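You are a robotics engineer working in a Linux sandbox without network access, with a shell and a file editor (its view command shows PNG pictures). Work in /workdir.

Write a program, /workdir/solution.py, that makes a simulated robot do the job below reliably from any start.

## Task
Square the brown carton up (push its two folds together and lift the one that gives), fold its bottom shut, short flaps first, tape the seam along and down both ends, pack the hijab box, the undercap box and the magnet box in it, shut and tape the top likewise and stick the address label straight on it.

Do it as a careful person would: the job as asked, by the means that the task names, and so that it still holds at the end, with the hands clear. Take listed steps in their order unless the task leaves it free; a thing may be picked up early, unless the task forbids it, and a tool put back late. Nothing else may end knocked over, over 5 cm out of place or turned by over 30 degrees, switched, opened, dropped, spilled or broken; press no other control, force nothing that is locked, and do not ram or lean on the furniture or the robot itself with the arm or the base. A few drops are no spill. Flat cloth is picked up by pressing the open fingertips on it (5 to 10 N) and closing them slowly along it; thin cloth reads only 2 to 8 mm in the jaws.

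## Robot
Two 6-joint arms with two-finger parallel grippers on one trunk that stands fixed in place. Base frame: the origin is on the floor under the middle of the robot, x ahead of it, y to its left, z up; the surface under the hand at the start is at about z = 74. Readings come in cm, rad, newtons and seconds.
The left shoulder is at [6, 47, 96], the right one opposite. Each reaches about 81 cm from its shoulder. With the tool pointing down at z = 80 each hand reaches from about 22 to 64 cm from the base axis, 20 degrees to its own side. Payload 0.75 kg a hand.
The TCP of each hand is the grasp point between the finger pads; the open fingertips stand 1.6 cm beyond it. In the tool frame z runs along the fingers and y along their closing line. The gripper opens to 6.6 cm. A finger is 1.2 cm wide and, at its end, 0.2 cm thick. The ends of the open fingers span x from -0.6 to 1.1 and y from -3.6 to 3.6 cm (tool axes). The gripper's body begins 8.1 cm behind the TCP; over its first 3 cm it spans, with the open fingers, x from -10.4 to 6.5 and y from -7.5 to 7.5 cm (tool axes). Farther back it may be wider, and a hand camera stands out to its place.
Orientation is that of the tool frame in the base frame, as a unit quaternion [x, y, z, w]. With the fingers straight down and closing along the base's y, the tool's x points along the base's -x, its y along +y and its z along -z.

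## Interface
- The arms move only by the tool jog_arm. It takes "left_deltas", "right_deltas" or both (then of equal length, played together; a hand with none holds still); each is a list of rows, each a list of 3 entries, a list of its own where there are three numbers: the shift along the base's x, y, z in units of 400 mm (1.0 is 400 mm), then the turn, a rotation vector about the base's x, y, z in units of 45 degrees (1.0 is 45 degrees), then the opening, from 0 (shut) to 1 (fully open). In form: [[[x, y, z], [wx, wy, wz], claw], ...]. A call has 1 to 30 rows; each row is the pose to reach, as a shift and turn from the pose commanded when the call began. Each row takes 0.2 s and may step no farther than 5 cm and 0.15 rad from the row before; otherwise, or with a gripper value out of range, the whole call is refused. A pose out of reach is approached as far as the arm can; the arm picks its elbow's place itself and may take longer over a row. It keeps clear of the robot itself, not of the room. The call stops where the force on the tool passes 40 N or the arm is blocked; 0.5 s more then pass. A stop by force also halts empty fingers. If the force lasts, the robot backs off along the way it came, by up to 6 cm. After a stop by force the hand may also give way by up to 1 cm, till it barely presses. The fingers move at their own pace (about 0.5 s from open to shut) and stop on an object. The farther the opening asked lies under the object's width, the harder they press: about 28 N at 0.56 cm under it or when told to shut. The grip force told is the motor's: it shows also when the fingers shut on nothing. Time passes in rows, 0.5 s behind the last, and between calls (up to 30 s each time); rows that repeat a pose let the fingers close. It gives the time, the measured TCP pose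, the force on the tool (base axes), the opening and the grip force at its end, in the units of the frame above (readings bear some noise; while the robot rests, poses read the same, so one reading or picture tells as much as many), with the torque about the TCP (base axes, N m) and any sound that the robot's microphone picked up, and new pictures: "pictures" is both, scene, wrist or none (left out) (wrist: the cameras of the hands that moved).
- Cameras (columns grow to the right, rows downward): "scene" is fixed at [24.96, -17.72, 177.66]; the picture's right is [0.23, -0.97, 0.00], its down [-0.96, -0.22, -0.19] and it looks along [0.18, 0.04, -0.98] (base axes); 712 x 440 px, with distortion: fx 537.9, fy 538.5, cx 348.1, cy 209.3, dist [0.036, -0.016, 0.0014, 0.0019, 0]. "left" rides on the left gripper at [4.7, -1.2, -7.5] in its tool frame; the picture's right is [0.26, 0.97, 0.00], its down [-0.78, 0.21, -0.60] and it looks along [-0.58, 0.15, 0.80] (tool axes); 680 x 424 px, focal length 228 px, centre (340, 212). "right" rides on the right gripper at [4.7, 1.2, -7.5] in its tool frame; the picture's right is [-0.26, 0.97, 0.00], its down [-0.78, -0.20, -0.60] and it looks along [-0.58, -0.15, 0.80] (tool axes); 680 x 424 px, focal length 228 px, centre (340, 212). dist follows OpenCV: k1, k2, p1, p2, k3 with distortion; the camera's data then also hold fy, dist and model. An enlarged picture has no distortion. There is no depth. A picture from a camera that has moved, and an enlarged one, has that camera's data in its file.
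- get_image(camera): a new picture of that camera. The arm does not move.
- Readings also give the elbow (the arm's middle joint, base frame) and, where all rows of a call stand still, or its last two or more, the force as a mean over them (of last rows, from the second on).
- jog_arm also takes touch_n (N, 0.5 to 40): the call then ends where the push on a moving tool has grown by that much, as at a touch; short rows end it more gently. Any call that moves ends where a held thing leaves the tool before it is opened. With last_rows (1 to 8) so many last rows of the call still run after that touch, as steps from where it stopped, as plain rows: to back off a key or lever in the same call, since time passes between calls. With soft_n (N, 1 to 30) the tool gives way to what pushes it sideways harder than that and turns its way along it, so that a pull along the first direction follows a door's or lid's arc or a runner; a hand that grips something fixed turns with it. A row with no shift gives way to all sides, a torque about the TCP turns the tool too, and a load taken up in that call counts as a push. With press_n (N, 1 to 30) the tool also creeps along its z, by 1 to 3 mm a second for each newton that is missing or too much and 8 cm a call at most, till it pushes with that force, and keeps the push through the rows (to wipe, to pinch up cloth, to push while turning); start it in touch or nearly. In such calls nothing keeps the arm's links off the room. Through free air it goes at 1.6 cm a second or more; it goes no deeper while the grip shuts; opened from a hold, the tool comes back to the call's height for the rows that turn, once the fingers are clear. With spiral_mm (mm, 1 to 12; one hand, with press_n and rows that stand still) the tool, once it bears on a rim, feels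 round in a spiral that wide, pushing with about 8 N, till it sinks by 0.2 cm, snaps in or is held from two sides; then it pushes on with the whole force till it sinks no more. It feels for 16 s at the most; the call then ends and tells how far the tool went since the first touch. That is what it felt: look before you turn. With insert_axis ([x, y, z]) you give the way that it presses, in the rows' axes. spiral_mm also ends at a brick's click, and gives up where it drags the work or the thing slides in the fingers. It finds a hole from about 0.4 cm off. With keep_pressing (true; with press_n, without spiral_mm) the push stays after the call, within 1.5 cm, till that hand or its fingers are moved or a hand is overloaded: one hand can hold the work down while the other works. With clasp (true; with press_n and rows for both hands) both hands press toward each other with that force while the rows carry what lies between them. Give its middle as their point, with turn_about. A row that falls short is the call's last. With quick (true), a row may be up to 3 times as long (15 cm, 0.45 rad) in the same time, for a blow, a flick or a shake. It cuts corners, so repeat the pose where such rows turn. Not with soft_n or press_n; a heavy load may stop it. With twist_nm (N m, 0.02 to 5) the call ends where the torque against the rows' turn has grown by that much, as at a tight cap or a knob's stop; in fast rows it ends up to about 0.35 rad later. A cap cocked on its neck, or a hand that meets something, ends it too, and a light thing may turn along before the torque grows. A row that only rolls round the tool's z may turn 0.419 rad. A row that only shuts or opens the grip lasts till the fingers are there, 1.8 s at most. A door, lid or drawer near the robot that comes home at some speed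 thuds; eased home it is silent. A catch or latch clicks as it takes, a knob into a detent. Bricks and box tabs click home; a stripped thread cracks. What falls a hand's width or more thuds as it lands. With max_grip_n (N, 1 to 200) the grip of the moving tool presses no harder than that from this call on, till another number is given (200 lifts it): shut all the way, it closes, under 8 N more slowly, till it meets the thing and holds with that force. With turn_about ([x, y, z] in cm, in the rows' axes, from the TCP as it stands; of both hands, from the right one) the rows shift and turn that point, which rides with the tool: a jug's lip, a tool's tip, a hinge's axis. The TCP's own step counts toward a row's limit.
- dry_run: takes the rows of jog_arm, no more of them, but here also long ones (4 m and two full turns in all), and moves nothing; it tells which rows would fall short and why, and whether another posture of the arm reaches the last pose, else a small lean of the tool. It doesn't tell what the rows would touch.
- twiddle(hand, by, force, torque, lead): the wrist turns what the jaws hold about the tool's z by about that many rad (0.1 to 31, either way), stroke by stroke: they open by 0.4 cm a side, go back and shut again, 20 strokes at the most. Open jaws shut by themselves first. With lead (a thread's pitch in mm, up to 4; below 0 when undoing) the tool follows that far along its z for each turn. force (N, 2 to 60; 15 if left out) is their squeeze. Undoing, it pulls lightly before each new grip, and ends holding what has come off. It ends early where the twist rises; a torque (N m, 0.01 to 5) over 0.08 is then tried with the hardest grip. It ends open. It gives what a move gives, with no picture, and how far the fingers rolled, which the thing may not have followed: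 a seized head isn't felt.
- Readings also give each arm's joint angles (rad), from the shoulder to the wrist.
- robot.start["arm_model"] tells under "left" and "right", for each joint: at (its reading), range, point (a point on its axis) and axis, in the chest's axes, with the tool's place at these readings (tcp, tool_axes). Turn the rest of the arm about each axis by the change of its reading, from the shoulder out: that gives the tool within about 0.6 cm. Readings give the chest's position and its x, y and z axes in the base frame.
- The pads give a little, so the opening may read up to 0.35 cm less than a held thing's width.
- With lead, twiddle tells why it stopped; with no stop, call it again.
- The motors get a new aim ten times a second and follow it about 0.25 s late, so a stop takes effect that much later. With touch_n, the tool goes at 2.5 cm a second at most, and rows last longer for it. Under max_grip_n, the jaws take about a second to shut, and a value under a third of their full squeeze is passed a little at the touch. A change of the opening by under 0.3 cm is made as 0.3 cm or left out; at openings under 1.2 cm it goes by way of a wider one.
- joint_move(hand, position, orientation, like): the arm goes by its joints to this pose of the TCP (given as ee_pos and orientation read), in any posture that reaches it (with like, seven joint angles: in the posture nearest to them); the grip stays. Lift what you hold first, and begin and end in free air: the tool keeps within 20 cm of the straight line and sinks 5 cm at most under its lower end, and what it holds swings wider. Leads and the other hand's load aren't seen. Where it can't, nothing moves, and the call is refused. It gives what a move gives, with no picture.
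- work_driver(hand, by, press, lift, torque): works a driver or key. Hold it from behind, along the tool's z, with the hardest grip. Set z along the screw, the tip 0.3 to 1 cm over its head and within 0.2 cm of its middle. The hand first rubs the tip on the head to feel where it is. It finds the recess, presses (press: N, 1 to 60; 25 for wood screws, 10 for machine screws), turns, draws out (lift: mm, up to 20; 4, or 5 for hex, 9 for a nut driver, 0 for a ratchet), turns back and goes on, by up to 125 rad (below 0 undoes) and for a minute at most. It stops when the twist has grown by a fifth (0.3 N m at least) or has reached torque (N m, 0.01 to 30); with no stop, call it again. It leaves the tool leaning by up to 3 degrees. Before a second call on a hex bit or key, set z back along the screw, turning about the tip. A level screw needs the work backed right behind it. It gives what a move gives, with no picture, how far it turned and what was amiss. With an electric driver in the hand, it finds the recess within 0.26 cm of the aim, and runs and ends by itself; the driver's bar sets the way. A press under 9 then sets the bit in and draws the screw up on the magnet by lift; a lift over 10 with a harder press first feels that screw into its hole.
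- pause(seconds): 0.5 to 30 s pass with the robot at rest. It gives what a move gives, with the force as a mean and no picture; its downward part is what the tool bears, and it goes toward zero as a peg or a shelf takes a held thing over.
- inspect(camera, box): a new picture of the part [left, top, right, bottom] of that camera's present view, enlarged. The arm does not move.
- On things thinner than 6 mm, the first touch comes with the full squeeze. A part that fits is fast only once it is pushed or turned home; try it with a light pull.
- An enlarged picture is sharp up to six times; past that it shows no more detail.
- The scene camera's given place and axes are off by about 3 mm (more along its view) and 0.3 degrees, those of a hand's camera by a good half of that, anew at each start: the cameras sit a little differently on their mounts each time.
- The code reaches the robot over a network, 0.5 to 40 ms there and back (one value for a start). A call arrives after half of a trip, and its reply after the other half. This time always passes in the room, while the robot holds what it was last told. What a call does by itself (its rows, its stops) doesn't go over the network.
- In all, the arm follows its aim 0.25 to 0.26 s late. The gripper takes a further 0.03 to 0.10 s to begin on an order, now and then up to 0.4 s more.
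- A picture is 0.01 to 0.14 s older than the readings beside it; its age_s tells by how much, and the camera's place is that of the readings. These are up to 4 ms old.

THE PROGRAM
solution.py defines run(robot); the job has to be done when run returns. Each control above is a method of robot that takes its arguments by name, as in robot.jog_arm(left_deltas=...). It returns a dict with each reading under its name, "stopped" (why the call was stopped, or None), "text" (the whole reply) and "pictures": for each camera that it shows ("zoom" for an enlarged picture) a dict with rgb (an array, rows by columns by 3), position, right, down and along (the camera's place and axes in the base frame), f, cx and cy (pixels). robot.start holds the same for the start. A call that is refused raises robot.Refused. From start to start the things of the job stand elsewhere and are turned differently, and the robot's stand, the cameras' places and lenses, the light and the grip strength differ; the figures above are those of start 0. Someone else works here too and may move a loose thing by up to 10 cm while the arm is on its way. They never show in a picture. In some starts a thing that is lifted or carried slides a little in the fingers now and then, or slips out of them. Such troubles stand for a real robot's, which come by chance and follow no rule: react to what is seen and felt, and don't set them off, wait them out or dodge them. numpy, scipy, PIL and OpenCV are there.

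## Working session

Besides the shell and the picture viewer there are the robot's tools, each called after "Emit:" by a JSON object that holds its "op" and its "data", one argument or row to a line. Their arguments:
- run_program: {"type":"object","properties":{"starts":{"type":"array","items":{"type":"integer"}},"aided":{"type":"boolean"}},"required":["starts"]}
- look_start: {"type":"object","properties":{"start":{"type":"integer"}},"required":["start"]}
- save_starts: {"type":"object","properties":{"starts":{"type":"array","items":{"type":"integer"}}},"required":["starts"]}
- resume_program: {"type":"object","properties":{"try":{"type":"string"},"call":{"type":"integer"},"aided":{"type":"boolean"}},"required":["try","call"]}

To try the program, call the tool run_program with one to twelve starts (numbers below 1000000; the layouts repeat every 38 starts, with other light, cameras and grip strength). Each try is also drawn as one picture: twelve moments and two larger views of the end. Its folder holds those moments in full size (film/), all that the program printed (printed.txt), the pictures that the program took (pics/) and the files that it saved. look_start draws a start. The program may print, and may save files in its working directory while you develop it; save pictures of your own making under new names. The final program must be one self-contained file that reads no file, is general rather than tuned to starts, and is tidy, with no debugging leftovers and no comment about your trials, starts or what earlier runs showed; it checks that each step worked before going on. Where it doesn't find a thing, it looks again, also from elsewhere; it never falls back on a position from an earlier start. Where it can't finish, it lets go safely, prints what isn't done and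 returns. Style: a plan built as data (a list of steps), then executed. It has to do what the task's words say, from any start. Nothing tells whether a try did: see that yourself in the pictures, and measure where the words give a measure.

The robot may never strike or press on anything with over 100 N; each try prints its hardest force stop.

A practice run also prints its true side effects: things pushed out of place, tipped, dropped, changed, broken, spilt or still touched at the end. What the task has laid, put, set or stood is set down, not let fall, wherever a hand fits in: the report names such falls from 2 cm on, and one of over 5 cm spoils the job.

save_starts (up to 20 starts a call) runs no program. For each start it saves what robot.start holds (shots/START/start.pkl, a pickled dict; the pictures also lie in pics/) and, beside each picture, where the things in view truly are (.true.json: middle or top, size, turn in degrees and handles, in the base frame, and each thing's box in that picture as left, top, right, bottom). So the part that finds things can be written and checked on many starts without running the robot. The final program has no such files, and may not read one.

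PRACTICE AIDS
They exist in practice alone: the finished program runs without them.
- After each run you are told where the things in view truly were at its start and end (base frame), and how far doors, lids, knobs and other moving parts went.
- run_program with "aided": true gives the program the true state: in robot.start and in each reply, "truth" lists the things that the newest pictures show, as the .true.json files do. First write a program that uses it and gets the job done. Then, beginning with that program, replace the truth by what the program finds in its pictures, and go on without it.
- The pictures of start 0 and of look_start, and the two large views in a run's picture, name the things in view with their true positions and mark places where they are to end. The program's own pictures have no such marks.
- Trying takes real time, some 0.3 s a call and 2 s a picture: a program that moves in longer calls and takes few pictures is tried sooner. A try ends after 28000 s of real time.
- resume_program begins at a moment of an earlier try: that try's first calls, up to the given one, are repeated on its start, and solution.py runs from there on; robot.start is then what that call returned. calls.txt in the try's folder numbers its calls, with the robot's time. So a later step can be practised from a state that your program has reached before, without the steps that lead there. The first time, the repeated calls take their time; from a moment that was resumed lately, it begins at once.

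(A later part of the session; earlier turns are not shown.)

```bash
cd /workdir; cat src/70_parking.py src/90_plan.py
```

```text
# --------------------------------------------------------------------------------------------
# Making room: the boxes wait where they are out of the way and can be taken to be packed
# --------------------------------------------------------------------------------------------

# How far the fingers are tilted along the box, and how far along it they hold it.
Grasp = namedtuple('Grasp', 'tilt along')
SPREAD = 34


def take(count, things):
    return list(itertools.islice(things, count))


def on_box(box, grasp, place=Place(0, 0, 0)):
    return Pose(place.at(grasp.along, 0, box.size[2] - 0.6), lean(place.u, grasp.tilt), 1)


def packing_grasp(box):
    """The grasp that keeps the hand's camera inside the wall when the box lies across the carton."""
    return Grasp(22, min(3.0, box.size[0] / 2 - 3.2))


def descent_points(pose):
    return np.vstack([outer_points(moved(pose, up * Z)) for up in (0, 5)])


def can_reach(job, pose, without, spare=0.4, hand='left'):
    """Whether a hand can come down to a pose."""
    if slack(hand, pose) < 3.5:
        return False
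    points = descent_points(pose)
    return (job.room.clearance(points, without) > spare and points[:, 2].min() > TABLE + 0.2
            and best_posture(hand, [moved(pose, 6 * Z), pose])[1] > -0.03)


def possible_grasps(job, box, place, without):
    """The grasps that take a box from a place, each with the way round that it goes with."""
    far = box.size[0] / 2 - 2.2
    for spare, tilt, along, way in itertools.product((1.0, 0.4), (0, 15, -15, 28, -28, 40), (0, -far, far),
                                                     place.both_ways()):
        if can_reach(job, on_box(box, Grasp(tilt, along), way), without, spare):
            yield Grasp(tilt, along), way


def footprint(box):
    length, width, _ = box.size
    return grid((-length / 2, length / 2), (-width / 2, width / 2), 1, 1.4).reshape(-1, 3)


# Where the fingertip begins, its shift, how hard it presses down, and where that brings the box.
Nudge = namedtuple('Nudge', 'tip shift press end')


def nudges(box, start):
    """The ways for a fingertip to move a box: by pushing against a side, or by bearing on its top."""
    length, width, height = box.size
    spread = (length ** 2 + width ** 2) / 12
    for distance, side in itertools.product((2, 4, 7, 10), (0, 90, 180, 270)):
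        way, half = heading(start.yaw + side), (width if side % 180 else length) / 2
        for offset in length * vec(-0.35, -0.15, 0, 0.15, 0.35) if side % 180 and distance < 5 else (0,):
            share = distance / (spread + offset ** 2)
            x, y, _ = start.at() + spread * share * way
            yield Nudge(start.at(up=1.2) + offset * np.cross(Z, way) - (half + 1.8) * way, (distance + 1.3) * way,
                        0, Place(x, y, start.yaw - math.degrees(offset * share)))
    for distance, way in itertools.product((4, 7, 10, 13), map(heading, range(0, 360, 20))):
        x, y, _ = start.at() + distance * way
        yield Nudge(start.at((length / 2 - 1.3) * way @ start.u, 0, height), distance * way,
                    6, Place(x, y, start.yaw))


def nudging_plan(job, box):
    """An arm, its pose and a nudge that bring a box within the left hand's grasp, or nearer to it."""
    def ease(place):
        return (len(take(6, possible_grasps(job, box, place, [box.name])))
                + min(10, max(slack('left', on_box(box, Grasp(28, 0), way)) for way in place.both_ways())))

    start, options = job.boxes[box], []
    for nudge in nudges(box, start):
        swept = np.vstack([start.toward(nudge.end, share).world(footprint(box)) for share in (0.3, 0.6, 1)])
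        if job.room.clearance(swept, [box.name]) > 0.6 and job.room.elbow_room(swept).min() > 0.5:
            options.append((ease(nudge.end) - norm(nudge.shift) / 6 - nudge.press / 2, nudge))
    least = ease(start) - 3
    for _, nudge in sorted((option for option in options if option[0] > least), key=lambda option: -option[0]):
        tilts, touched = ((12, 24, 35), [box.name]) if nudge.press else ((15, 30, 45, 58), [])
        for tilt, arm, swing, roll in itertools.product(tilts, job.body.arms, (0, 25, -25, 50, -50), (0, 90, -90)):
            pose = tip_at(nudge.tip, lean(heading(bearing(nudge.tip - SHOULDER[arm.hand]) + swing), tilt, roll), 0)
            if (can_reach(job, pose, touched, hand=arm.hand)
                    and can_reach(job, moved(pose, nudge.shift), [box.name], hand=arm.hand)):
                return arm, pose, nudge
    return None


def open_carton(place):
    return Block(place, 2 * END, 2 * (SIDE + FLAP * sin_cos(SPREAD)[0]), UPRIGHT + FLAP)


def needed_points(job):
    """The low points that the carton and the hands take up until the boxes are packed."""
    points = [standing_points(job, job.standing)]
    if job.rim != UPRIGHT:
        points.append(flipping_points(job, job.flipping))
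    if job.rim is None:
        slide = [job.carton.toward(job.squaring, share) for share in np.linspace(0, 1, 6)]
        points += [squaring_points(job, job.squaring)] + [flat_points(place) for place in slide]
    points = np.vstack(points)
    return points[points[:, 2] < TABLE + 4.8]


class Spots:
    """The places where a box could wait if it were the only one: its own first, then the roomiest.

    margin is the room to keep where a touch would do no harm: to the carton and the other boxes.
    """

    def __init__(self, job, box, margin):
        room, needed, self.margin = job.room, spatial.cKDTree(needed_points(job)[:, :2]), margin
        hold = on_box(box, packing_grasp(box))
        self.body, self.hand = Place(0, 0, 0).world(footprint(box)), descent_points(hold)
        self.places = np.array(job.boxes[box].both_ways() + list(itertools.product(
            np.arange(26.5, 58), np.arange(6, 42), range(0, 360, 15))))
        self.spare = np.full(len(self.places), 1.0)
        self._need(4.0, [hold.p - WRIST_TO_TCP * hold.R[:, 2]],
                   lambda wrists: ARM_LENGTH - np.linalg.norm(wrists - SHOULDER['left'], axis=-1))
        self._need(0.5, self.body, room.elbow_room)
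        self._need(0.7, self.body, partial(room.distances, without=MOVABLE))
        self._need(0.4 + 0.6 * margin, self.body, lambda points: needed.query(points[..., :2])[0])
        self._need(margin, self.hand, partial(block_distance, open_carton(job.standing)))
        self._need(0.5, self.hand, partial(room.distances, without=MOVABLE))
        own = (self.places[:, :2] == job.boxes[box][:2]).all(axis=1)
        away = np.linalg.norm(self.places[:, :2] - job.standing[:2], axis=1)
        self.places = self.places[np.argsort(-(9 * own + self.spare + away / 100))]

    def _world(self, points):
        (x, y, z), (middle_x, middle_y, yaw) = np.transpose(points), self.places.T[..., None]
        sin, cos = np.sin(np.radians(yaw)), np.cos(np.radians(yaw))
        return np.stack(np.broadcast_arrays(middle_x + x * cos - y * sin, middle_y + x * sin + y * cos, z),
                        axis=-1)

    def _need(self, least, points, distance):
        spare = np.minimum(self.spare, distance(self._world(points)).min(axis=1) - least)
        self.places, self.spare = self.places[spare > 0], spare[spare > 0]

    def clear_of(self, beside, under_hand):
        """Those that keep the box clear of some blocks, and the hand that takes it of others."""
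        good = np.ones(len(self.places), bool)
        for blocks, points, least in ((beside, self.body, 0.7 + self.margin / 2), (under_hand, self.hand, 0.7)):
            for block in blocks:
                good &= block_distance(block, self._world(points)).min(axis=1) > least
        return [Place(*place) for place in self.places[good]]


def parking_plan(job, spots, settled):
    """Moves that bring all boxes to spots where none blocks the hand's way to another, or None.

    settled holds the pose from which each box that already has its spot will be taken.
    """
    for box in [box for box in spots if box not in settled]:
        start, tried, order = job.boxes[box], [], BOXES.index(box)
        grasps = take(6, possible_grasps(job, box, start, [box.name]))
        hands = np.vstack([descent_points(settled[other]) for other in BOXES[:order] if other in settled]
                          + [ZERO])
        for goal in spots[box].clear_of(
                [job.room.blocks[other.name] for other in job.boxes if other != box],
                [job.room.blocks[other.name] for other in BOXES[order:] if other in settled]):
            stays, hold = goal.near(start, 0.01, 0.01), on_box(box, packing_grasp(box), goal)
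            if len(tried) == 16 or not (stays or grasps):
                break
            if (any(goal.near(place, 2.5, 25) for place in tried)
                    or block_distance(Block(goal, *box.size), hands).min() < 0.7
                    or best_posture('left', [moved(hold, 6 * Z), hold])[1] < 0.05):
                continue
            moves = ((box, grasp, way, end) for grasp, way in grasps for end in goal.both_ways()
                     if can_reach(job, on_box(box, grasp, end), [box.name]))
            moves = [] if stays else take(1, moves)
            if stays or moves:
                tried.append(goal)
                note_box(job, box, goal)
                rest = parking_plan(job, spots, {**settled, box: hold})
                note_box(job, box, start)
                if rest is not None:
                    return moves + rest
    return [] if len(settled) == len(spots) else None
# --------------------------------------------------------------------------------------------
# The plan
# --------------------------------------------------------------------------------------------

Step = namedtuple('Step', 'what action tries', defaults=(4,))

PLAN = [
    Step('find the things', survey, 2),
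    Step('move the boxes out of the way', make_room, 6),
    Step('square the carton up', square_up),
    Step('stand the carton bottom up', stand_bottom_up),
    Step('fold the short bottom flaps', fold_short_flaps),
    Step('fold the long bottom flaps', fold_long_flaps),
    Step('tape the bottom', tape_seam),
    Step('see that the tape gun is back', tidy_gun_away, 2),
    Step('see that the boxes are out of the way', keep_room),
    Step('turn the carton over', turn_over),
    Step('spread the long top flaps', spread_long_flaps),
    *(Step(f'pack the {box.name}', partial(pack, box=box)) for box in BOXES),
    Step('fold the short top flaps', fold_short_flaps),
    Step('fold the long top flaps', fold_long_flaps),
    Step('tape the top', tape_seam),
    Step('see that the tape gun is back', tidy_gun_away, 2),
    Step('stick the label on', label_carton),
    Step('see that the label is straight', check_label, 2),
]


def back_off(job):
    """Takes the low hands off whatever they touch: back along the fingers, and then up."""
    low = {arm: arm.pose._replace(push=ZERO) for arm in job.body.arms if arm.place()[2] < TABLE + 27}
    if low:
        for up, speed in ((1.5, 1.5), (13.5, 2.5)):
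            job.body.move([{arm: within_reach(arm.hand, moved(pose, up * Z - 3 * pose.R[:, 2]), 6)
                            for arm, pose in low.items()}], speed=speed, may_stop=True)


def put_things_down(job):
    """Puts the tape gun or a box that a hand still holds back where it was taken from."""
    if job.gun_hold and holds_gun(job):
        put_gun_back(job)
    job.right.empty()
    job.gun_hold = None
    if job.held not in (None, 'label'):
        if holds_box(job, job.held.box):
            set_box_down(job, job.held.origin)
        else:
            let_go(job)
    if job.held is None:
        job.left.empty()


def attempt(job, action):
    """Runs an action. Gives what went wrong, or None."""
    try:
        action(job)
    except (Trouble, job.robot.Refused) as trouble:
        return str(trouble)
    return None


def carry_out(job, step):
    for _ in range(step.tries):
        trouble = attempt(job, step.action)
        if trouble is None:
            return True
        print(f'Trying to {step.what}: {trouble}.')
        for remedy in (back_off, put_things_down):
            attempt(job, remedy)
    return False


def run(robot):
    job, undone = Job(robot), list(PLAN)
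    while undone and carry_out(job, undone[0]):
        undone.pop(0)
    attempt(job, Job.stand_clear)
    print('Not done: ' + '; '.join(step.what for step in undone) + '.' if undone else 'All done.')
```

```bash
cd /workdir; cat src/75_boxes.py; ./lg 153_start5 220 | tail -32
```

```text
# --------------------------------------------------------------------------------------------
# Moving and packing the boxes
# --------------------------------------------------------------------------------------------

BOX_WEIGHT, BOX_GRIP = 1.0, 20
FLOOR = 0.35


# A box in the left hand: the TCP's pose in its axes, where it stood, and how its top looked then.
Load = namedtuple('Load', 'box hold origin lettering')


def holds_box(job, box):
    return abs(job.left.opening - box.size[1] + 0.1) < 0.45


def look_closely(job, box, place):
    """The box's place as the left hand's camera sees it, if it is still about there.

    That camera tells little about the place along the box, whose ends it may not show.
    """
    seen = fit_box(job.wrist_view(job.left), box, place, 2, 18)
    if not seen or not seen[0].near(place, 1.8, 15):
        return None
    along, across, _ = place.local(seen[0].at())
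    return place.shifted(np.clip(along, -0.4, 0.4), across)._replace(yaw=seen[0].yaw)


def lettering(view, pose, box, hold):
    """The print on top of a held box as the hand's camera shows it if the box sits like that."""
    length, width, height = box.size
    points = seen_on(grid((-length / 2, length / 2), (0.6 - width / 2, width / 2 - 0.6), height, 0.15), hold, pose)
    light = view.sample(view.light, points)
    pattern = ((ndimage.gaussian_filter(light, 1.2) - ndimage.gaussian_filter(light, 4))
               * ndimage.minimum_filter(view.inside(view.project(points)), 9))
    return pattern / (norm(pattern) + 1e-6)


def take_box(job, box, grasp, place):
    body, arm, pose = job.body, job.left, on_box(box, grasp, place)
    body.reach(arm, moved(pose, 7 * Z), pose)
    body.shift(arm, -2.5 * Z)
    body.settle(arm)
    place = look_closely(job, box, place)
    if not place:
        body.shift(arm, 5 * Z)
        raise Trouble(f'the {box.name} is no longer where it was')
    pose = on_box(box, grasp, place)
    body.go(arm, moved(pose, 3 * Z), speed=1)
    body.settle(arm)
    body.go(arm, pose, speed=1)
    if arm.lag()[2] < -0.9:
        body.shift(arm, 7 * Z)
        raise Trouble(f'the fingers do not get round the {box.name}')
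    body.go(arm, Pose(grip=0), hold=7, max_grip_n=BOX_GRIP)
    hold = Pose(place.local(arm.pose.p) * (1, 0, 1), on_box(box, grasp).R)
    corners = np.vstack(cuboid(box.size)[1:])
    arm.carry(-hold.p @ hold.R, BOX_WEIGHT, (box.size[2] / 2 * Z - hold.p) @ hold.R, (corners - hold.p) @ hold.R)
    del job.room.blocks[box.name]
    job.held = Load(box, hold, place, lettering(job.wrist_view(arm), arm.pose, box, hold))
    body.shift(arm, 7 * Z, speed=1.2, may_stop=True)
    if not holds_box(job, box):
        raise Trouble(f'the {box.name} does not come up')


def hold_now(job):
    """The TCP's pose in the axes of the held box, which may have slid between the fingers."""
    (box, hold, _, before), arm = job.held, job.left
    if not holds_box(job, box):
        raise Trouble(f'the {box.name} has slipped out of the fingers')
    view = job.wrist_view(arm)

    def merit(other):
        change = norm(other.p - hold.p) + 6 * norm(rotvec(other.R @ hold.R.T))
        return float((lettering(view, arm.pose, box, other) * before).sum()) - 0.03 * change

    seen, match = best_hold(hold, merit, np.arange(-2.4, 2.5, 0.4), (0, 0.3, 0.6, 0.9), range(-28, 29, 4))
    log('   hold_now', box.name, rnd(seen.p - hold.p), rnd(np.degrees(rotvec(seen.R @ hold.R.T))[1]), round(match, 2))
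    return seen if match > 0.4 else hold


def holding_at(hold, base, axes):
    """The pose that gives the held box these axes, with the middle of its base at a point."""
    return Pose(base + axes @ hold.p, axes @ hold.R)


def let_go(job):
    job.left.empty()
    job.held = None
    job.body.go(job.left, job.left.pose, Pose(grip=1), hold=4)


def set_box_down(job, goal):
    body, arm, box = job.body, job.left, job.held.box
    pose = holding_at(job.held.hold, goal.at(), goal.axes)
    body.reach(arm, moved(pose, 7 * Z), pose)
    pose = holding_at(hold_now(job), goal.at(), goal.axes)
    body.go(arm, moved(pose, 5 * Z))
    body.settle(arm)
    body.go(arm, moved(pose, -0.5 * Z), speed=1)
    let_go(job)
    note_box(job, box, goal)
    body.shift(arm, 8 * Z, speed=2)


def nudge_box(job, arm, pose, nudge):
    body, end, way = job.body, moved(pose, nudge.shift), unit(nudge.shift)
    job.stand_clear(arms=[other for other in body.arms if other is not arm])
    body.reach(arm, moved(pose, 8 * Z), pose, end)
    body.go(arm, moved(pose, 4 * Z))
    body.settle(arm)
    body.go(arm, pose, speed=1)
    if arm.lag()[2] > -0.9:
        body.go(arm, Pose(push=-nudge.press * Z), end._replace(push=-nudge.press * Z + 2 * way), speed=0.8)
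    body.go(arm, Pose(push=ZERO), Pose(arm.goal.p + 8 * Z - way), speed=2)


def choose_parking(job, boxes):
    """Chooses the places for the work on the carton. Gives the moves of boxes that they call for."""
    standing = [job.standing] if job.rim else standing_places(job)
    flipping = [job.flipping] if job.rim == UPRIGHT else flipping_places(job)
    for margin, job.flipping, job.standing in itertools.product((1, 0), flipping, standing):
        moves = parking_plan(job, {box: Spots(job, box, margin) for box in boxes}, {})
        if moves is not None:
            return moves
    raise Trouble('there is no room for the boxes beside the carton')


def boxes_stayed(job):
    """Looks for the boxes, and tells whether they are where they were left."""
    noted = dict(job.boxes)
    find_boxes(job)
    return all(job.boxes[box].near(place, 2, 20) for box, place in noted.items())


def make_room(job):
    """Brings the boxes out of the way of the work on the carton, and within reach to be packed."""
    find_boxes(job)
    for _ in range(7):
        stuck = [box for box, place in job.boxes.items()
                 if not any(possible_grasps(job, box, place, MOVABLE[1:]))]
        nudging = next(filter(None, (nudging_plan(job, box) for box in stuck)), None)
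        moves = [] if nudging else choose_parking(job, [box for box in job.boxes if box not in stuck])
        if nudging:
            nudge_box(job, *nudging)
        for box, grasp, start, goal in moves:
            take_box(job, box, grasp, start)
            set_box_down(job, goal)
        if (not (moves or nudging) or boxes_stayed(job)) and not stuck:
            return
    raise Trouble('a box is out of reach')


def keep_room(job):
    if not boxes_stayed(job):
        make_room(job)


def packing_path(job, box, hold, level):
    """The held box's way down into the middle of the carton, where it lies across it.

    The hand leans as far as it must to reach, so that the box lands on its near lower edge.
    """
    place, half = job.carton, box.size[1] / 2

    def pose(way, up):
        for angle in range(0, 41):
            axes = turn(-place.n, angle) @ way.axes
            edge = place.at(-half + 0.22 * min(max(angle - 17, 0), up * 3), 0, level + up)
            leaning = holding_at(hold, edge + half * turn(-place.n, angle) @ place.u, axes)
            if slack('left', leaning) > 3.6:
                break
        return leaning

    paths = [[pose(way, up) for up in np.linspace(20 - level, 0, 9)]
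             for way in place._replace(yaw=place.yaw - 90).both_ways()]
    paths.sort(key=lambda path: abs(path[-1].R[:, 2] @ place.u))
    return max(paths, key=lambda path: min(-0.02, best_posture('left', path)[1]))


def pack(job, box):
    """Lays a box across the middle of the carton, on the boxes that are in it."""
    body, arm, grasp = job.body, job.left, packing_grasp(box)
    level = FLOOR + sum(other.size[2] for other in BOXES if other not in job.boxes)
    shift_carton(job, job.standing, 2.5, 7)
    for _ in range(2):
        find_box(job, box)
        ways = [way for way in job.boxes[box].both_ways()
                if can_reach(job, on_box(box, grasp, way), [box.name], 0.1)]
        if ways:
            break
        make_room(job)
    else:
        raise Trouble(f'the hand cannot take the {box.name} to pack it')
    take_box(job, box, grasp, ways[0])
    body.reach(arm, *packing_path(job, box, job.held.hold, level))
    confirm_carton(job)
    hold = hold_now(job)
    if not same_hold(hold, job.held.hold, 1.8, 15):
        raise Trouble(f'the {box.name} has slid in the fingers')
    path = packing_path(job, box, hold, level)
    body.go(arm, *path[:3], speed=1.5)
    body.settle(arm, times=2)
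    body.go(arm, *path[3:], moved(path[-1], -0.4 * Z), speed=0.8)
    let_go(job)
    body.go(arm, *path[-2::-1], speed=1.5)
    across = job.carton._replace(yaw=job.carton.yaw + 90)
    seen, _ = job.find(f'{box.name} in the carton', lambda view: fit_box(view, box, across, 3, 15, level),
                       across.at(up=level), 12)
    log('   packed', rnd(job.carton.local(seen.at())), round(seen.yaw - across.yaw))
    del job.boxes[box]
   stand ([39 -12.9 -71.4] (6 0 0 0 0)) TRUE [39.1 -12.9 -72] {rtf: 0 btf: 1 rw: 88 bw: 92 ftf: 1 rbf: 90} (79.2 90)
>> 10 spread the long top flaps call 389 t=710
   stand ([39 -12.8 -70.9] (6 0 0 0 0)) TRUE [39.1 -12.9 -72] {rtf: 0 btf: 1 rw: 88 bw: 92 ftf: 1 rbf: 90} (79.2 90)
   confirm [0.2 0.1 0] -1 0.54 0.53
   squeeze 4 missing 1.2 F [2 2.3 0.2] [0.3 -3.5 -1.5] lag [-0 0.3] give 0.51 0.17
   squeeze 5.3 missing -0.5 F [2.1 4 1.1] [0.2 -4.9 -1.6] lag [-0.1 0.3] give 0.51 0.17
   stand ([37.7 -3.8 -49.9] (6 0 0 0 0)) TRUE [37.5 -3.7 -51] {btf: 1 bw: 92 rw: 88} (79.2 90)
   confirm [-0.1 0.5 0] -1 0.29 0.28
   stand ([36.4 -4.8 -46.1] (-36 0 -54 0 0)) TRUE [36.4 -4.5 -47] {btf: -39 bw: 92 rw: 88} (79.2 90)
>> 11 pack the hijab box call 421 t=772
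   stand ([36.5 -4.7 -46.1] (-36 0 -54 0 0)) TRUE [36.4 -4.5 -47] {btf: -39 bw: 92 rw: 88} (79.2 90)
   look_closely hijab box None exp [58.6 27.8 -15.1] TRUE ([50.5 28.8 75.9] 163 0)
XX call 428 Trouble(the hijab box is no longer where it was) take_box:2462 < pack:2610
   stand ([36.5 -4.8 -46.2] (-36 0 -54 0 0)) TRUE [36.4 -4.5 -47] {btf: -39 bw: 92 rw: 88} (79.2 90)
   look_closely hijab box [50.4 28.9 -16.6] exp [50.8 28.8 -15.4] TRUE ([50.5 28.8 75.9] 163 0)
   confirm [2.1 -0 0] 0 0.26 0.24
   hold_now hijab box [0 0 -0.1] -0 0.43
   packed [0.9 -0.2 0] -1
>> 12 pack the undercap box call 454 t=826
   stand ([36.5 -4.7 -46] (-36 0 -54 0 0)) TRUE [36.4 -4.6 -47] {btf: -39 bw: 92 rw: 88} (79.2 90)
   look_closely undercap box None exp [34.3 26 84.1] TRUE ([34 25.9 75.7] -97 0)
XX call 462 Trouble(the undercap box is no longer where it was) take_box:2462 < pack:2610
   stand ([36.6 -4.8 -46.1] (-36 0 -54 0 0)) TRUE [36.4 -4.6 -47] {btf: -39 bw: 92 rw: 88} (79.2 90)
   look_closely undercap box None exp [34.3 26 84.1] TRUE ([34 25.9 75.7] -97 0)
XX call 473 Trouble(the undercap box is no longer where it was) take_box:2462 < pack:2610
   stand ([36.5 -4.8 -46.3] (-36 0 -54 0 0)) TRUE [36.4 -4.6 -47] {btf: -39 bw: 92 rw: 88} (79.2 90)
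   look_closely undercap box None exp [34.2 26.1 83.8] TRUE ([34 25.9 75.7] -97 0)
XX call 484 Trouble(the undercap box is no longer where it was) take_box:2462 < pack:2610
   stand ([36.5 -4.8 -46] (-36 0 -54 0 0)) TRUE [36.4 -4.6 -47] {btf: -39 bw: 92 rw: 88} (79.2 90)
   look_closely undercap box None exp [34.3 26 84.1] TRUE ([34 25.9 75.7] -97 0)
XX call 495 Trouble(the undercap box is no longer where it was) take_box:2462 < pack:2610
END [pack the undercap box] 890.2
```

```bash
cd /workdir; cat src/50_carton.py
```

```text
# --------------------------------------------------------------------------------------------
# Making up the carton
# --------------------------------------------------------------------------------------------

SQUARE_ANGLES = range(60, 121, 3)
MOVABLE = ['carton'] + [box.name for box in BOXES]
FOLD_GRIP = 0.6
OUTER_FINGER, INNER_FINGER = (vec(0, side * FOLD_GRIP * OPENING / 2, TIP) for side in (-1, 1))


def each_side(job, pose):
    """A waypoint for both hands: pose is given 1 for the left hand and -1 for the right."""
    return {job.left: pose(1), job.right: pose(-1)}


def lifted(waypoint, height):
    return {arm: moved(pose, height * Z) for arm, pose in waypoint.items()}


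def note_carton(job, place, height):
    job.carton = place
    half = SIDE - FLAP * sin_cos(min(job.flaps.near, job.flaps.far, 0))[0] if job.rim else TUBE
    job.room.blocks['carton'] = Block(place, 2 * END, 2 * half, height)


def find_lying_carton(job):
    place, angle = job.find('squared carton', lambda view: fit_lying_carton(
        view, job.carton, 8, SQUARE_ANGLES), job.carton.at(up=8), 19)
    note_carton(job, place.shifted(WIDTH / 2 * sin_cos(angle)[1]), WIDTH + 0.5)
    return angle


def find_carton(job, expected=None):
    """Finds the standing carton and how its flaps stand."""
    def fit(view):
        fits = (fit_standing_carton(view, job.rim, job.carton, expected or job.flaps, reach) for reach in (11, 22))
        return next(filter(None, fits), None)

    place, job.flaps = job.find('carton', fit, job.carton.at(up=job.rim - 3), 18)
    note_carton(job, place, job.rim + FLAP * max(sin_cos(angle)[1] for angle in job.flaps[:4]))


def confirm_carton(job):
    """Makes sure that nobody has moved the squared carton while the hands were on their way."""
    faces = standing_carton(job.rim, job.flaps) if job.rim else lying_carton(90)
    edges = Edges(job.look()).without_robot()
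    seen, score = edges.fit(faces, job.carton, 10, 20)
    here = edges.fit(faces, job.carton, 0.8, 2)[1]
    log('   confirm', rnd(job.carton.local(seen.at())), round(seen.yaw - job.carton.yaw), round(score, 2), round(here, 2))
    if not seen.near(job.carton, 1.5, 4) and score > 1.15 * here:
        raise Trouble('the carton is no longer where it was')


def squaring_poses(job, place):
    """The left fingers as a stop at one fold, and the outer right finger behind the other."""
    lifter = lean(-place.u, 20, 90)
    behind = place.at(LENGTH / 2 + WIDTH + 1.8, -1)
    return {job.left: tip_at(place.at(-LENGTH / 2 - 1.7, -1), lean(place.u, 36, -90), 0),
            job.right: Pose(behind - lifter @ OUTER_FINGER, lifter, FOLD_GRIP)}


# Where both hands hold the carton's ends: how high and how far across, how far they are rolled
# about its length, and how far each is tilted about the line through its fingertips.
# The fingertips bear the carton's weight only at tilts up to about 15 degrees.
Hold = namedtuple('Hold', 'up across roll tilts')
LYING_HOLD, STOOD_UP_HOLD = Hold(10.2, -2, 0, (10, 10)), Hold(TUBE + 2, 2.5, 90, (8, -8))
FLIP_HOLD, FLIPPED_HOLD = Hold(11, 0, 188, (-11, -11)), Hold(6.85, 0, 8, (11, 11))
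SHIFTING_HOLD = Hold(14.5, 0, 90, (13, -13))


def clasp(job, place, hold, gap=0.0, squeeze=0.0):
    """Both hands with their fingertips on the carton's ends."""
    def pose(side):
        way = side * place.u
        R = turn(-place.u, hold.roll) @ lean(way, 90 - hold.tilts[side < 0])
        return tip_at(place.at(0, hold.across, hold.up) - (END + 0.05 + gap) * way, R, 0.6, squeeze * way)

    return each_side(job, pose)


def cradle(job, place, gap=0.0, squeeze=0.0, rim=UPRIGHT, diagonal=1):
    """Both hands with their open fingers astride two opposite corners of the standing carton."""
    def pose(side):
        middle, way = place.at(up=rim - 3.45), side * unit(place.u - diagonal * place.n)
        corner = middle - side * (END * place.u - diagonal * SIDE * place.n)
        return tip_at(corner + (1.9 - gap) * way, lean(way, 50), 0.7, squeeze * unit(middle - corner))

    return each_side(job, pose)


def flat_points(place):
    along = (-LENGTH / 2, LENGTH / 2 + WIDTH)
    return place.world(grid(along, (-TUBE, TUBE), 1, 1.5).reshape(-1, 3))


def hands_points(waypoints):
    return np.vstack([outer_points(pose) for waypoint in waypoints for pose in waypoint.values()])


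def squaring_points(job, place):
    """The low points that the carton and the hands take up while it is squared and picked up."""
    hands = [squaring_poses(job, place)] + [clasp(job, place, LYING_HOLD, gap) for gap in (0, 2)]
    leaning = np.vstack([grid((-LENGTH / 2 - up,) * 2, (-TUBE, TUBE), up, 1.5)[0] for up in range(9)])
    return np.vstack([flat_points(place), hands_points(hands), place.world(leaning)])


def squaring_place(job):
    places = [Place(max(40.0, job.room.edge + 9), y, -90) for y in range(-17, -5)]
    return max(places, key=lambda place: (
        min(2.0, job.room.clearance(squaring_points(job, place), MOVABLE)),
        -abs(place.y - min(job.carton.y, -13))))


def floor_points(place):
    return place.world(grid((-END - 1.5, END + 1.5), (-SIDE - 1.5, SIDE + 1.5), 1, 1.5).reshape(-1, 3))


def bottom_up_place(upright):
    """The place for work on the bottom that goes with a place for work on the upright carton."""
    return Place(upright.x, min(upright.y, -6), -52)


def working_place(job):
    return job.standing if job.rim == UPRIGHT else bottom_up_place(job.standing)


def standing_points(job, place):
    """The low points that the standing carton takes up, and the hands that shift it."""
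    return np.vstack([floor_points(place), floor_points(bottom_up_place(place)),
                      floor_points(taping_place(job)),
                      hands_points([cradle(job, place, 2)])])


def flipping_points(job, place):
    """The low points that the carton and the hands take up while it is turned over."""
    hands = [clasp(job, place, hold, gap) for hold in (FLIP_HOLD, FLIPPED_HOLD) for gap in (0, 2)]
    return np.vstack([floor_points(place), hands_points(hands)])


def roomiest(job, places, points, enough):
    """Those of the places whose points keep that clear of the fixed things, or come nearest to it."""
    room = [min(enough, job.room.clearance(points(job, place), MOVABLE)) for place in places]
    return [place for place, clearance in zip(places, room) if clearance > max(room) - 0.3]


def standing_places(job):
    """Places where both arms can work on the upright carton, the best first."""
    return roomiest(job, [Place(max(x, job.room.edge + 7), y, yaw)
                          for x, y, yaw in ((37, -4, -49), (37, -6, -50), (36, -8, -51))], standing_points, 0)


def flipping_places(job):
    """Places where both arms can turn the carton over and then shift it, the best first."""
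    places = [Place(max(x, job.room.edge + 8), y, -73)
              for x, y in ((41, -10), (39, -13), (37, -16), (42, -7), (42, -4))]
    return roomiest(job, [place for place in places if slack('left', cradle(job, place)[job.left]) > 4],
                    flipping_points, 1.5)


# Where the left and the right fingertips may bear on the flat carton to slide it, the best first.
SLIDING_POINTS = [((-6, -3.5), (17, 3)), ((-3, -7), (15, 6)), ((2, -9), (13, 9))]


def sliding_poses(job, points, place, up=1.1, push=0):
    """The hands with their fingertips on those points of the flat carton that are not None."""
    leans = lean(heading(-80), 36, -90), lean(heading(75), 15)
    return {arm: tip_at(place.at(*point, up), R, 0, -push * Z)
            for arm, point, R in zip(job.body.arms, points, leans) if point}


def next_slide(job, start, goal):
    """Where the hands bear for a slide, and its end. The right hand alone brings it within reach."""
    def usable(points, place):
        left, right = sliding_poses(job, points, place).values()
        return (slack('left', left) > 5.5 and job.room.clearance(outer_points(left), MOVABLE) > 1
                and min(left.p[0], right.p[0]) > max(job.room.edge + 4, 30))

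    towards = unit(goal.at() - start.at() + 4 * Y)
    for distance, share, points in itertools.product(range(20), (1, 0.7, 0.4), SLIDING_POINTS):
        place = Place(*(start.at() + distance * towards)[:2], start.yaw)
        end = goal if share == 1 else place.toward(goal, share)
        if usable(points, place) and usable(points, end):
            if distance:
                return (None, (WIDTH / 2, 0)), Place(*(place.at() + 2 * towards)[:2], start.yaw)
            return points, end
    return SLIDING_POINTS[0], goal


def aimed_off(aim, goal, reached):
    """Where to aim next for a goal, after aiming like this has brought a thing that far."""
    return Place(*(aim + np.clip(np.subtract(goal, reached), (-1, -1, -5), (1, 1, 5))))


def slide_flat_carton(job):
    """Slides the flat carton under the fingertips to where both hands can work on it."""
    body, goal, aim = job.body, job.squaring, job.squaring
    find_flat_carton(job)
    for _ in range(7):
        start = job.carton
        if start.near(goal, 1.5, 5):
            return
        points, end = next_slide(job, start, aim)
        hands = partial(sliding_poses, job, points)
        body.travel([hands(start, 5), hands(end)])
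        body.settle(*hands(start))
        seen = fit_flat_carton(job.look(), start, 2, 5)
        stayed = seen and seen.near(start, 1.2, 3)
        if stayed:
            body.move([hands(start), hands(start, push=6)], speed=1)
            body.move([hands(start.toward(end, share), push=6) for share in np.linspace(0.2, 1, 5)],
                      speed=1, spin=0.05)
            body.move([hands(end), hands(end, 8)], speed=2)
        find_flat_carton(job)
        if stayed and end is aim:
            aim = aimed_off(aim, goal, job.carton)
    if not job.carton.near(goal, 2.5, 7):
        raise Trouble('the flat carton does not slide into place')


def on_arc(hinge, u, angle, radius=WIDTH):
    sin, cos = sin_cos(angle)
    return hinge + radius * (cos * u + sin * Z)


def raise_fold(job, finger_height):
    """Pushes the two folds together and lifts the right one until the carton is square.

    Gives the hinge that the fold turns about, or None if the carton stayed flat.
    """
    body, left, right, u = job.body, job.left, job.right, job.carton.u
    down = squaring_poses(job, job.carton)
    body.travel([lifted(down, 7), down])
    body.move([lifted(down, 1.5)])
    body.settle(left, right)
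    seen = fit_flat_carton(job.look(), job.carton, 2, 5)
    if not seen or not seen.near(job.carton, 0.7, 2.5):
        body.move([lifted(down, 8)])
        return None
    right.point = OUTER_FINGER
    body.move([lifted(down, 0.9)], speed=0.6)
    body.touch_down(body.arms, 1.75, 0.25)
    body.move([{left: Pose(left.pose.p - 0.3 * Z), right: Pose(right.pose.p + finger_height * Z)}],
              speed=0.7)
    for _ in range(4):
        body.shift(right, -0.81 * u)
        body.level(right)
    body.shift(right, -1.8 * u, speed=0.7)
    hinge = right.place() - WIDTH * u - 0.52 * Z

    def arc(angle, inward, ahead=0.5):
        return right.at(on_arc(hinge, u, angle, WIDTH - inward) - ahead * u, down[right].R)

    body.go(right, arc(14, 1.8, 0), arc(14, 0, 4), speed=0.6)
    body.go(right, arc(25, 2.8), arc(40, 2.2), arc(55, 1.6), speed=1.2)
    seen = fit_lying_carton(job.zoom(job.carton.at(4, 0, 6), 22), job.carton, 2, range(2, 80, 4))
    if seen and seen[1] > 30:
        body.go(right, arc(65, 1.4), arc(75, 1.3), arc(86, 1.3), speed=1.2)
        return hinge
    body.go(right, arc(40, 1), arc(20, 0), arc(10, -1), arc(10, -3), speed=1.2)
    body.move([lifted(down, 8)], speed=2)
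    right.empty()
    return None


def bend_past_square(job, hinge):
    """Rolls the right hand out of the fold onto the top wall, and leans the carton over with it."""
    body, left, right, place = job.body, job.left, job.right, job.carton
    fold, stop, u = right.place(), left.goal.p, place.u
    angle = math.degrees(math.acos((fold - hinge) @ u / WIDTH))
    body.go(right, right.at(fold, turn(place.n, 6) @ lean(place.n, 0), push=-4 * u - 6 * Z), spin=0.06)
    right.point = INNER_FINGER
    hinge = fold - FOLD_GRIP * OPENING * u + 0.3 * Z - on_arc(ZERO, u, angle)

    def on_top(angle, down, ahead=0.0):
        return right.at(on_arc(hinge, u, angle), turn(place.n, -10) @ lean(place.n, 18),
                        push=-ahead * u - down * Z)

    body.go(right, on_top(angle, 12, 4), spin=0.06)
    body.go(left, Pose(stop - 2 * u + Z), Pose(stop - 14 * u + 14 * Z))
    body.go(right, on_top(92, 12, 4), on_top(102, 11, 2.5), on_top(112, 9.5, 1), on_top(123, 8),
            on_top(135, 7), speed=1.2)
    body.wait(30)
    body.go(right, on_top(122, 5), on_top(110, 3), on_top(98, 2), on_top(92, 0), speed=1.2)
    body.shift(right, 6 * Z, speed=2)
    right.empty()


def square_up(job):
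    for finger_height in (0.88, 0.8, 0.96, 0.88, 0.72, 1.04):
        slide_flat_carton(job)
        hinge = raise_fold(job, finger_height)
        if hinge is not None:
            break
    else:
        raise Trouble('the flat carton does not open')
    bend_past_square(job, hinge)
    note_carton(job, job.carton, WIDTH + 0.5)
    if abs(find_lying_carton(job) - 90) > 13:
        raise Trouble('the carton does not stay square')


def move_carton(job, stages, force):
    """Squeezes the carton between both hands and takes it through the stages.

    Each stage gives the hands' poses for a gap to the carton or a squeeze on it.
    """
    body, first, last = job.body, stages[0], stages[-1]
    spread = job.rim and min(job.flaps.near, job.flaps.far) < -15
    approach = [lifted(first(9), 12), first(9), first(2)] if spread else [lifted(first(4), 16), first(2)]
    retreat = [last(9), lifted(last(9), 12)] if spread else [lifted(last(3.5), 2), lifted(last(4.5), 16)]
    way = first(0, 1)[job.left].push
    body.travel(approach + [stage() for stage in stages])
    confirm_carton(job)
    body.move(approach[1:])
    body.settle(job.left, job.right)
    body.move([first()], speed=1)
    squeeze = force
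    for _ in range(4):
        body.move([first(0, squeeze)], speed=1)
        # The softer an arm is, the better it tells the force.
        missing = force - np.average([-job.left.force() @ way, job.right.force() @ way],
                                     weights=[arm.give(way) ** 2 for arm in body.arms])
        log('   squeeze', round(squeeze, 1), 'missing', round(missing, 1), 'F', rnd(job.left.force()), rnd(job.right.force()), 'lag', rnd([job.left.lag() @ way, -job.right.lag() @ way]), 'give', round(job.left.give(way), 2), round(job.right.give(way), 2))
        squeeze = float(np.clip(squeeze + 1.1 * missing, force - 4, force + 6))
        if abs(missing) < 1:
            break
    if abs(missing) > 3:
        body.move(approach[::-1], speed=2)
        raise Trouble('the hands do not get hold of the carton')
    body.move([stage(0, squeeze) for stage in stages[:-1]], speed=2)
    body.move([last(0, squeeze), last(), last(2)], speed=1)
    body.move(retreat, speed=3, may_stop=True)


def carry_carton(job, stages, force):
    """Carries the carton by its ends through places, each with its hold."""
    move_carton(job, [partial(clasp, job, *stage) for stage in stages], force)


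def raised(hold, height):
    return hold._replace(up=hold.up + height)


def stand_bottom_up(job):
    """Lifts the squared carton by its ends and stands it on its open top flaps."""
    job.rim = None
    find_lying_carton(job)
    start, goal = job.carton, working_place(job)
    over, high = goal._replace(yaw=start.yaw), raised(STOOD_UP_HOLD, 5.5)
    stages = [(start, LYING_HOLD), (start, LYING_HOLD._replace(up=high.up))]
    stages += [(over, Hold(high.up, 2.5 * roll / 45 - 2.5, roll, (10 - roll / 9,) * 2))
               for roll in range(0, 91, 10)]
    stages += [(over.toward(goal, share), high._replace(tilts=(8 * share, -8 * share)))
               for share in np.linspace(0.1, 1, 10)]
    carry_carton(job, stages + [(goal, raised(STOOD_UP_HOLD, up)) for up in (2, -0.2)], 5)
    job.rim, job.flaps = BOTTOM_UP, OPEN
    note_carton(job, goal, 2 * TUBE)
    find_carton(job)


def shifting_options(job, end):
    """The stages of each way to bring the carton to a place: lifted by its ends, or slid by its corners.

    Pressed at its corners, a carton with no flap folded would collapse.
    """
    way = [job.carton.toward(end, share) for share in np.linspace(0, 1, 7)]
    slid = [[partial(cradle, job, place, rim=job.rim, diagonal=diagonal) for place in way] for diagonal in (1, -1)]
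    if job.rim == UPRIGHT:
        return slid + [[partial(clasp, job, place, FLIPPED_HOLD) for place in way]]
    stages = [(way[0], SHIFTING_HOLD), *((place, raised(SHIFTING_HOLD, 1.5)) for place in way), (end, SHIFTING_HOLD)]
    return [[partial(clasp, job, *stage) for stage in stages]] + (slid if job.flaps.left > 45 else [])


def next_shift(job, goal):
    """The stages and the end of the longest shift toward a goal that the arms can make."""
    def ease(stages):
        waypoints = [stages[0](4)] + [stage() for stage in stages]
        room = job.room.clearance(hands_points(waypoints), ['carton']) + 1.5
        return min(room / 10, *(best_posture(arm.hand, [waypoint[arm] for waypoint in waypoints])[1]
                                for arm in job.body.arms))

    options = [(stages, end) for end in (job.carton.toward(goal, share) for share in (1, 0.6, 0.3))
               for stages in shifting_options(job, end)]
    return max(options, key=lambda option: min(-0.02, ease(option[0])))


def shift_carton(job, goal, distance=2.0, angle=3.5):
    """Brings the standing carton to a place, unless it is near enough."""
    aim = goal
    find_carton(job)
    for _ in range(4):
        if job.carton.near(goal, distance, angle):
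            return
        stages, end = next_shift(job, aim)
        move_carton(job, stages, 4 if stages[0].func is cradle else 5)
        note_carton(job, end, job.room.blocks['carton'].height)
        find_carton(job)
        if end.near(aim, 0.1, 0.1):
            aim = aimed_off(aim, goal, job.carton)
    if not job.carton.near(goal, distance + 1, angle + 3):
        raise Trouble('the carton does not come to its place')


def turn_over(job):
    """Lifts the carton by its ends and turns it from its top flaps onto its taped bottom."""
    job.rim, job.flaps, goal = BOTTOM_UP, SHUT, job.flipping
    shift_carton(job, goal)
    start = job.carton
    stages = [(start.toward(goal, share), Hold(18.5, 0, 188 - 180 * share, (-11 * sin_cos(180 * share)[1],) * 2))
              for share in np.linspace(0, 1, 19)]
    carry_carton(job, [(start, FLIP_HOLD)] + stages + [(goal, raised(FLIPPED_HOLD, up)) for up in (2, -0.4)], 7)
    job.rim, job.flaps = UPRIGHT, OPEN
    note_carton(job, goal, UPRIGHT + FLAP)
    find_carton(job)


def fold_short_flaps(job, angle=152):
    """Folds both short flaps in and pinches each against its wall, so that they stay down."""
    shift_carton(job, working_place(job), 3, 6)
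    body, place, hinge = job.body, job.carton, job.rim - 0.35

    def at(inward, up, push_in=0, push_down=0, grip=1.0):
        def pose(side):
            way = side * place.u
            return tip_at(place.at(0, 3, hinge + up) + (inward - END + 0.2) * way, lean(place.n, 20),
                          grip, push_in * way - push_down * Z)
        return each_side(job, pose)

    body.travel([at(-7, 10), at(1.4, -2.8)])
    confirm_carton(job)
    body.move([at(-7, 6)])
    body.settle(job.left, job.right)
    body.move([at(-4.5, 5.7), at(-3.4, 5.5, 2), at(-1, 4.5, 2, 2), at(1, 2.7, 1, 3),
               at(1.6, 0.5, 0, 3), at(1.4, -2.8, 0, 3)], speed=1.5)
    spans = {arm: min(OPENING, 0.55 + (TABLE + hinge + 0.4 - arm.place()[2])
                      * math.tan(math.radians(180 - angle))) for arm in body.arms}
    body.move([{arm: at(span / 2 - 0.2, -2.8, 0, 2, 1 + (span / OPENING - 1) * share)[arm]
                for arm, span in spans.items()} for share in (0.3, 0.6, 1)], hold=4, may_stop=True)
    body.wait(10)
    body.move([at(1.2, -2.8)], hold=2, may_stop=True)
    body.move([at(1.2, 2), at(-5, 11)], speed=2)
    find_carton(job, job.flaps._replace(right=85, left=85, shear=0))
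    if min(job.flaps.left, job.flaps.right) < 60:
        raise Trouble('the short flaps do not stay down')


def on_long_flaps(job, angles, sense, gap=0.0, wide=0.0):
    """The shut fingers at the far flap (left hand) and the near one, and the ways in which they push.

    sense is 1 to fold the flaps in and -1 to spread them. wide takes the hands farther apart.
    """
    place = job.carton

    def pose(side):
        inward, (sin, cos) = -side * place.n, sin_cos(angles[int(side < 0)])
        along, way = sin * inward + cos * Z, sense * (cos * inward - sin * Z)
        swing, tilt, offset = (-30, 55 - 9 * max(sin, 0), 0.9 + 0.6 * sense) if side > 0 else (115, 35, 0)
        hinge = place.at(offset, 0, job.rim) - (SIDE - wide * min(sin, 0)) * inward
        radius = np.interp(sin, (-0.5, 0, 0.7, 1), (5.6, 4.7, 4.7, 5.6)) if sense > 0 else 5.6
        tip = hinge + radius * along - (gap + 0.15 + 0.45 * cos) * way
        return tip_at(tip, lean(heading(place.yaw + swing), tilt, -90 * side), 0, way)

    return each_side(job, pose)


def pushing(waypoint, forces):
    return {arm: pose._replace(push=forces.get(arm, 0) * pose.push) for arm, pose in waypoint.items()}


def bend_long_flaps(job, first, last, rest):
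    """Turns both long flaps at once, pushing as hard as it takes to keep up with them.

    The angles are those of the far flap and the near one. The hands leave them at the angles rest.
    Tells whether the flaps gave way.
    """
    body, sense, spans = job.body, np.sign(last - rest)[0], np.abs(last - first)

    def beside(angles, gap=0.0, wide=0.0):
        return pushing(on_long_flaps(job, angles, sense, gap, wide), {})

    entry = [lifted(beside(first, 3.5, 3), 6), beside(first, 3.5, 3), beside(first, 3.5)]
    body.travel(entry + [beside(first), beside(last)])
    confirm_carton(job)
    body.move(entry[1:])
    body.settle(job.left, job.right)
    body.move([beside(first, 0.3)], speed=1.5)
    forces = dict.fromkeys(body.arms, 4.5)
    for turned in np.linspace(12, spans.max(), 1 + int(spans.max() / 14)):
        waypoint = on_long_flaps(job, first + sense * np.minimum(turned, spans), sense)
        for _ in range(3):
            free = body.move([pushing(waypoint, forces)], speed=1.5, may_stop=True)
            lags = {arm: (pose.p - arm.pose.p) @ pose.push for arm, pose in waypoint.items()}
            for arm, pose in waypoint.items():
                more = np.clip(0.7 * lags[arm] / arm.give(pose.push), -2.5, 2.5)
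                forces[arm] = float(np.clip(forces[arm] + more, 0, 10))
            if max(lags.values()) < 0.7 or not free:
                break
        if sum(lags.values()) > 3 or not free:
            body.move(entry[::-1], speed=1.5)
            return False
    body.wait(10)
    leaving = [beside(angles) for angles in np.linspace(last, rest, 7)] + [lifted(beside(rest, 1), 6)]
    for arms in ([job.left], [job.right]) if sense > 0 else [body.arms]:
        body.move([{arm: waypoint[arm] for arm in arms} for waypoint in leaving], speed=1.5)
    return True


def fold_long_flaps(job):
    shift_carton(job, working_place(job), 3, 5)
    folded = bend_long_flaps(job, vec(job.flaps.far, job.flaps.near), vec(90, 90), vec(20, 20))
    find_carton(job, AJAR if folded else None)
    if not folded and max(job.flaps.near, job.flaps.far) < 15:
        fold_short_flaps(job)
    if not folded or min(job.flaps.near, job.flaps.far) < 30:
        raise Trouble('the long flaps do not fold down')


def spread_long_flaps(job):
    """Bends the long flaps outward, so that the hand that packs fits between them."""
    shift_carton(job, job.standing)
    bend_long_flaps(job, np.minimum((job.flaps.far, job.flaps.near), 0), vec(-66, -74), vec(-10, -10))
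    find_carton(job, Flaps(-SPREAD, 0, -SPREAD, 0))
    if max(job.flaps.near, job.flaps.far) > -20:
        raise Trouble('the long flaps do not stay spread')
```

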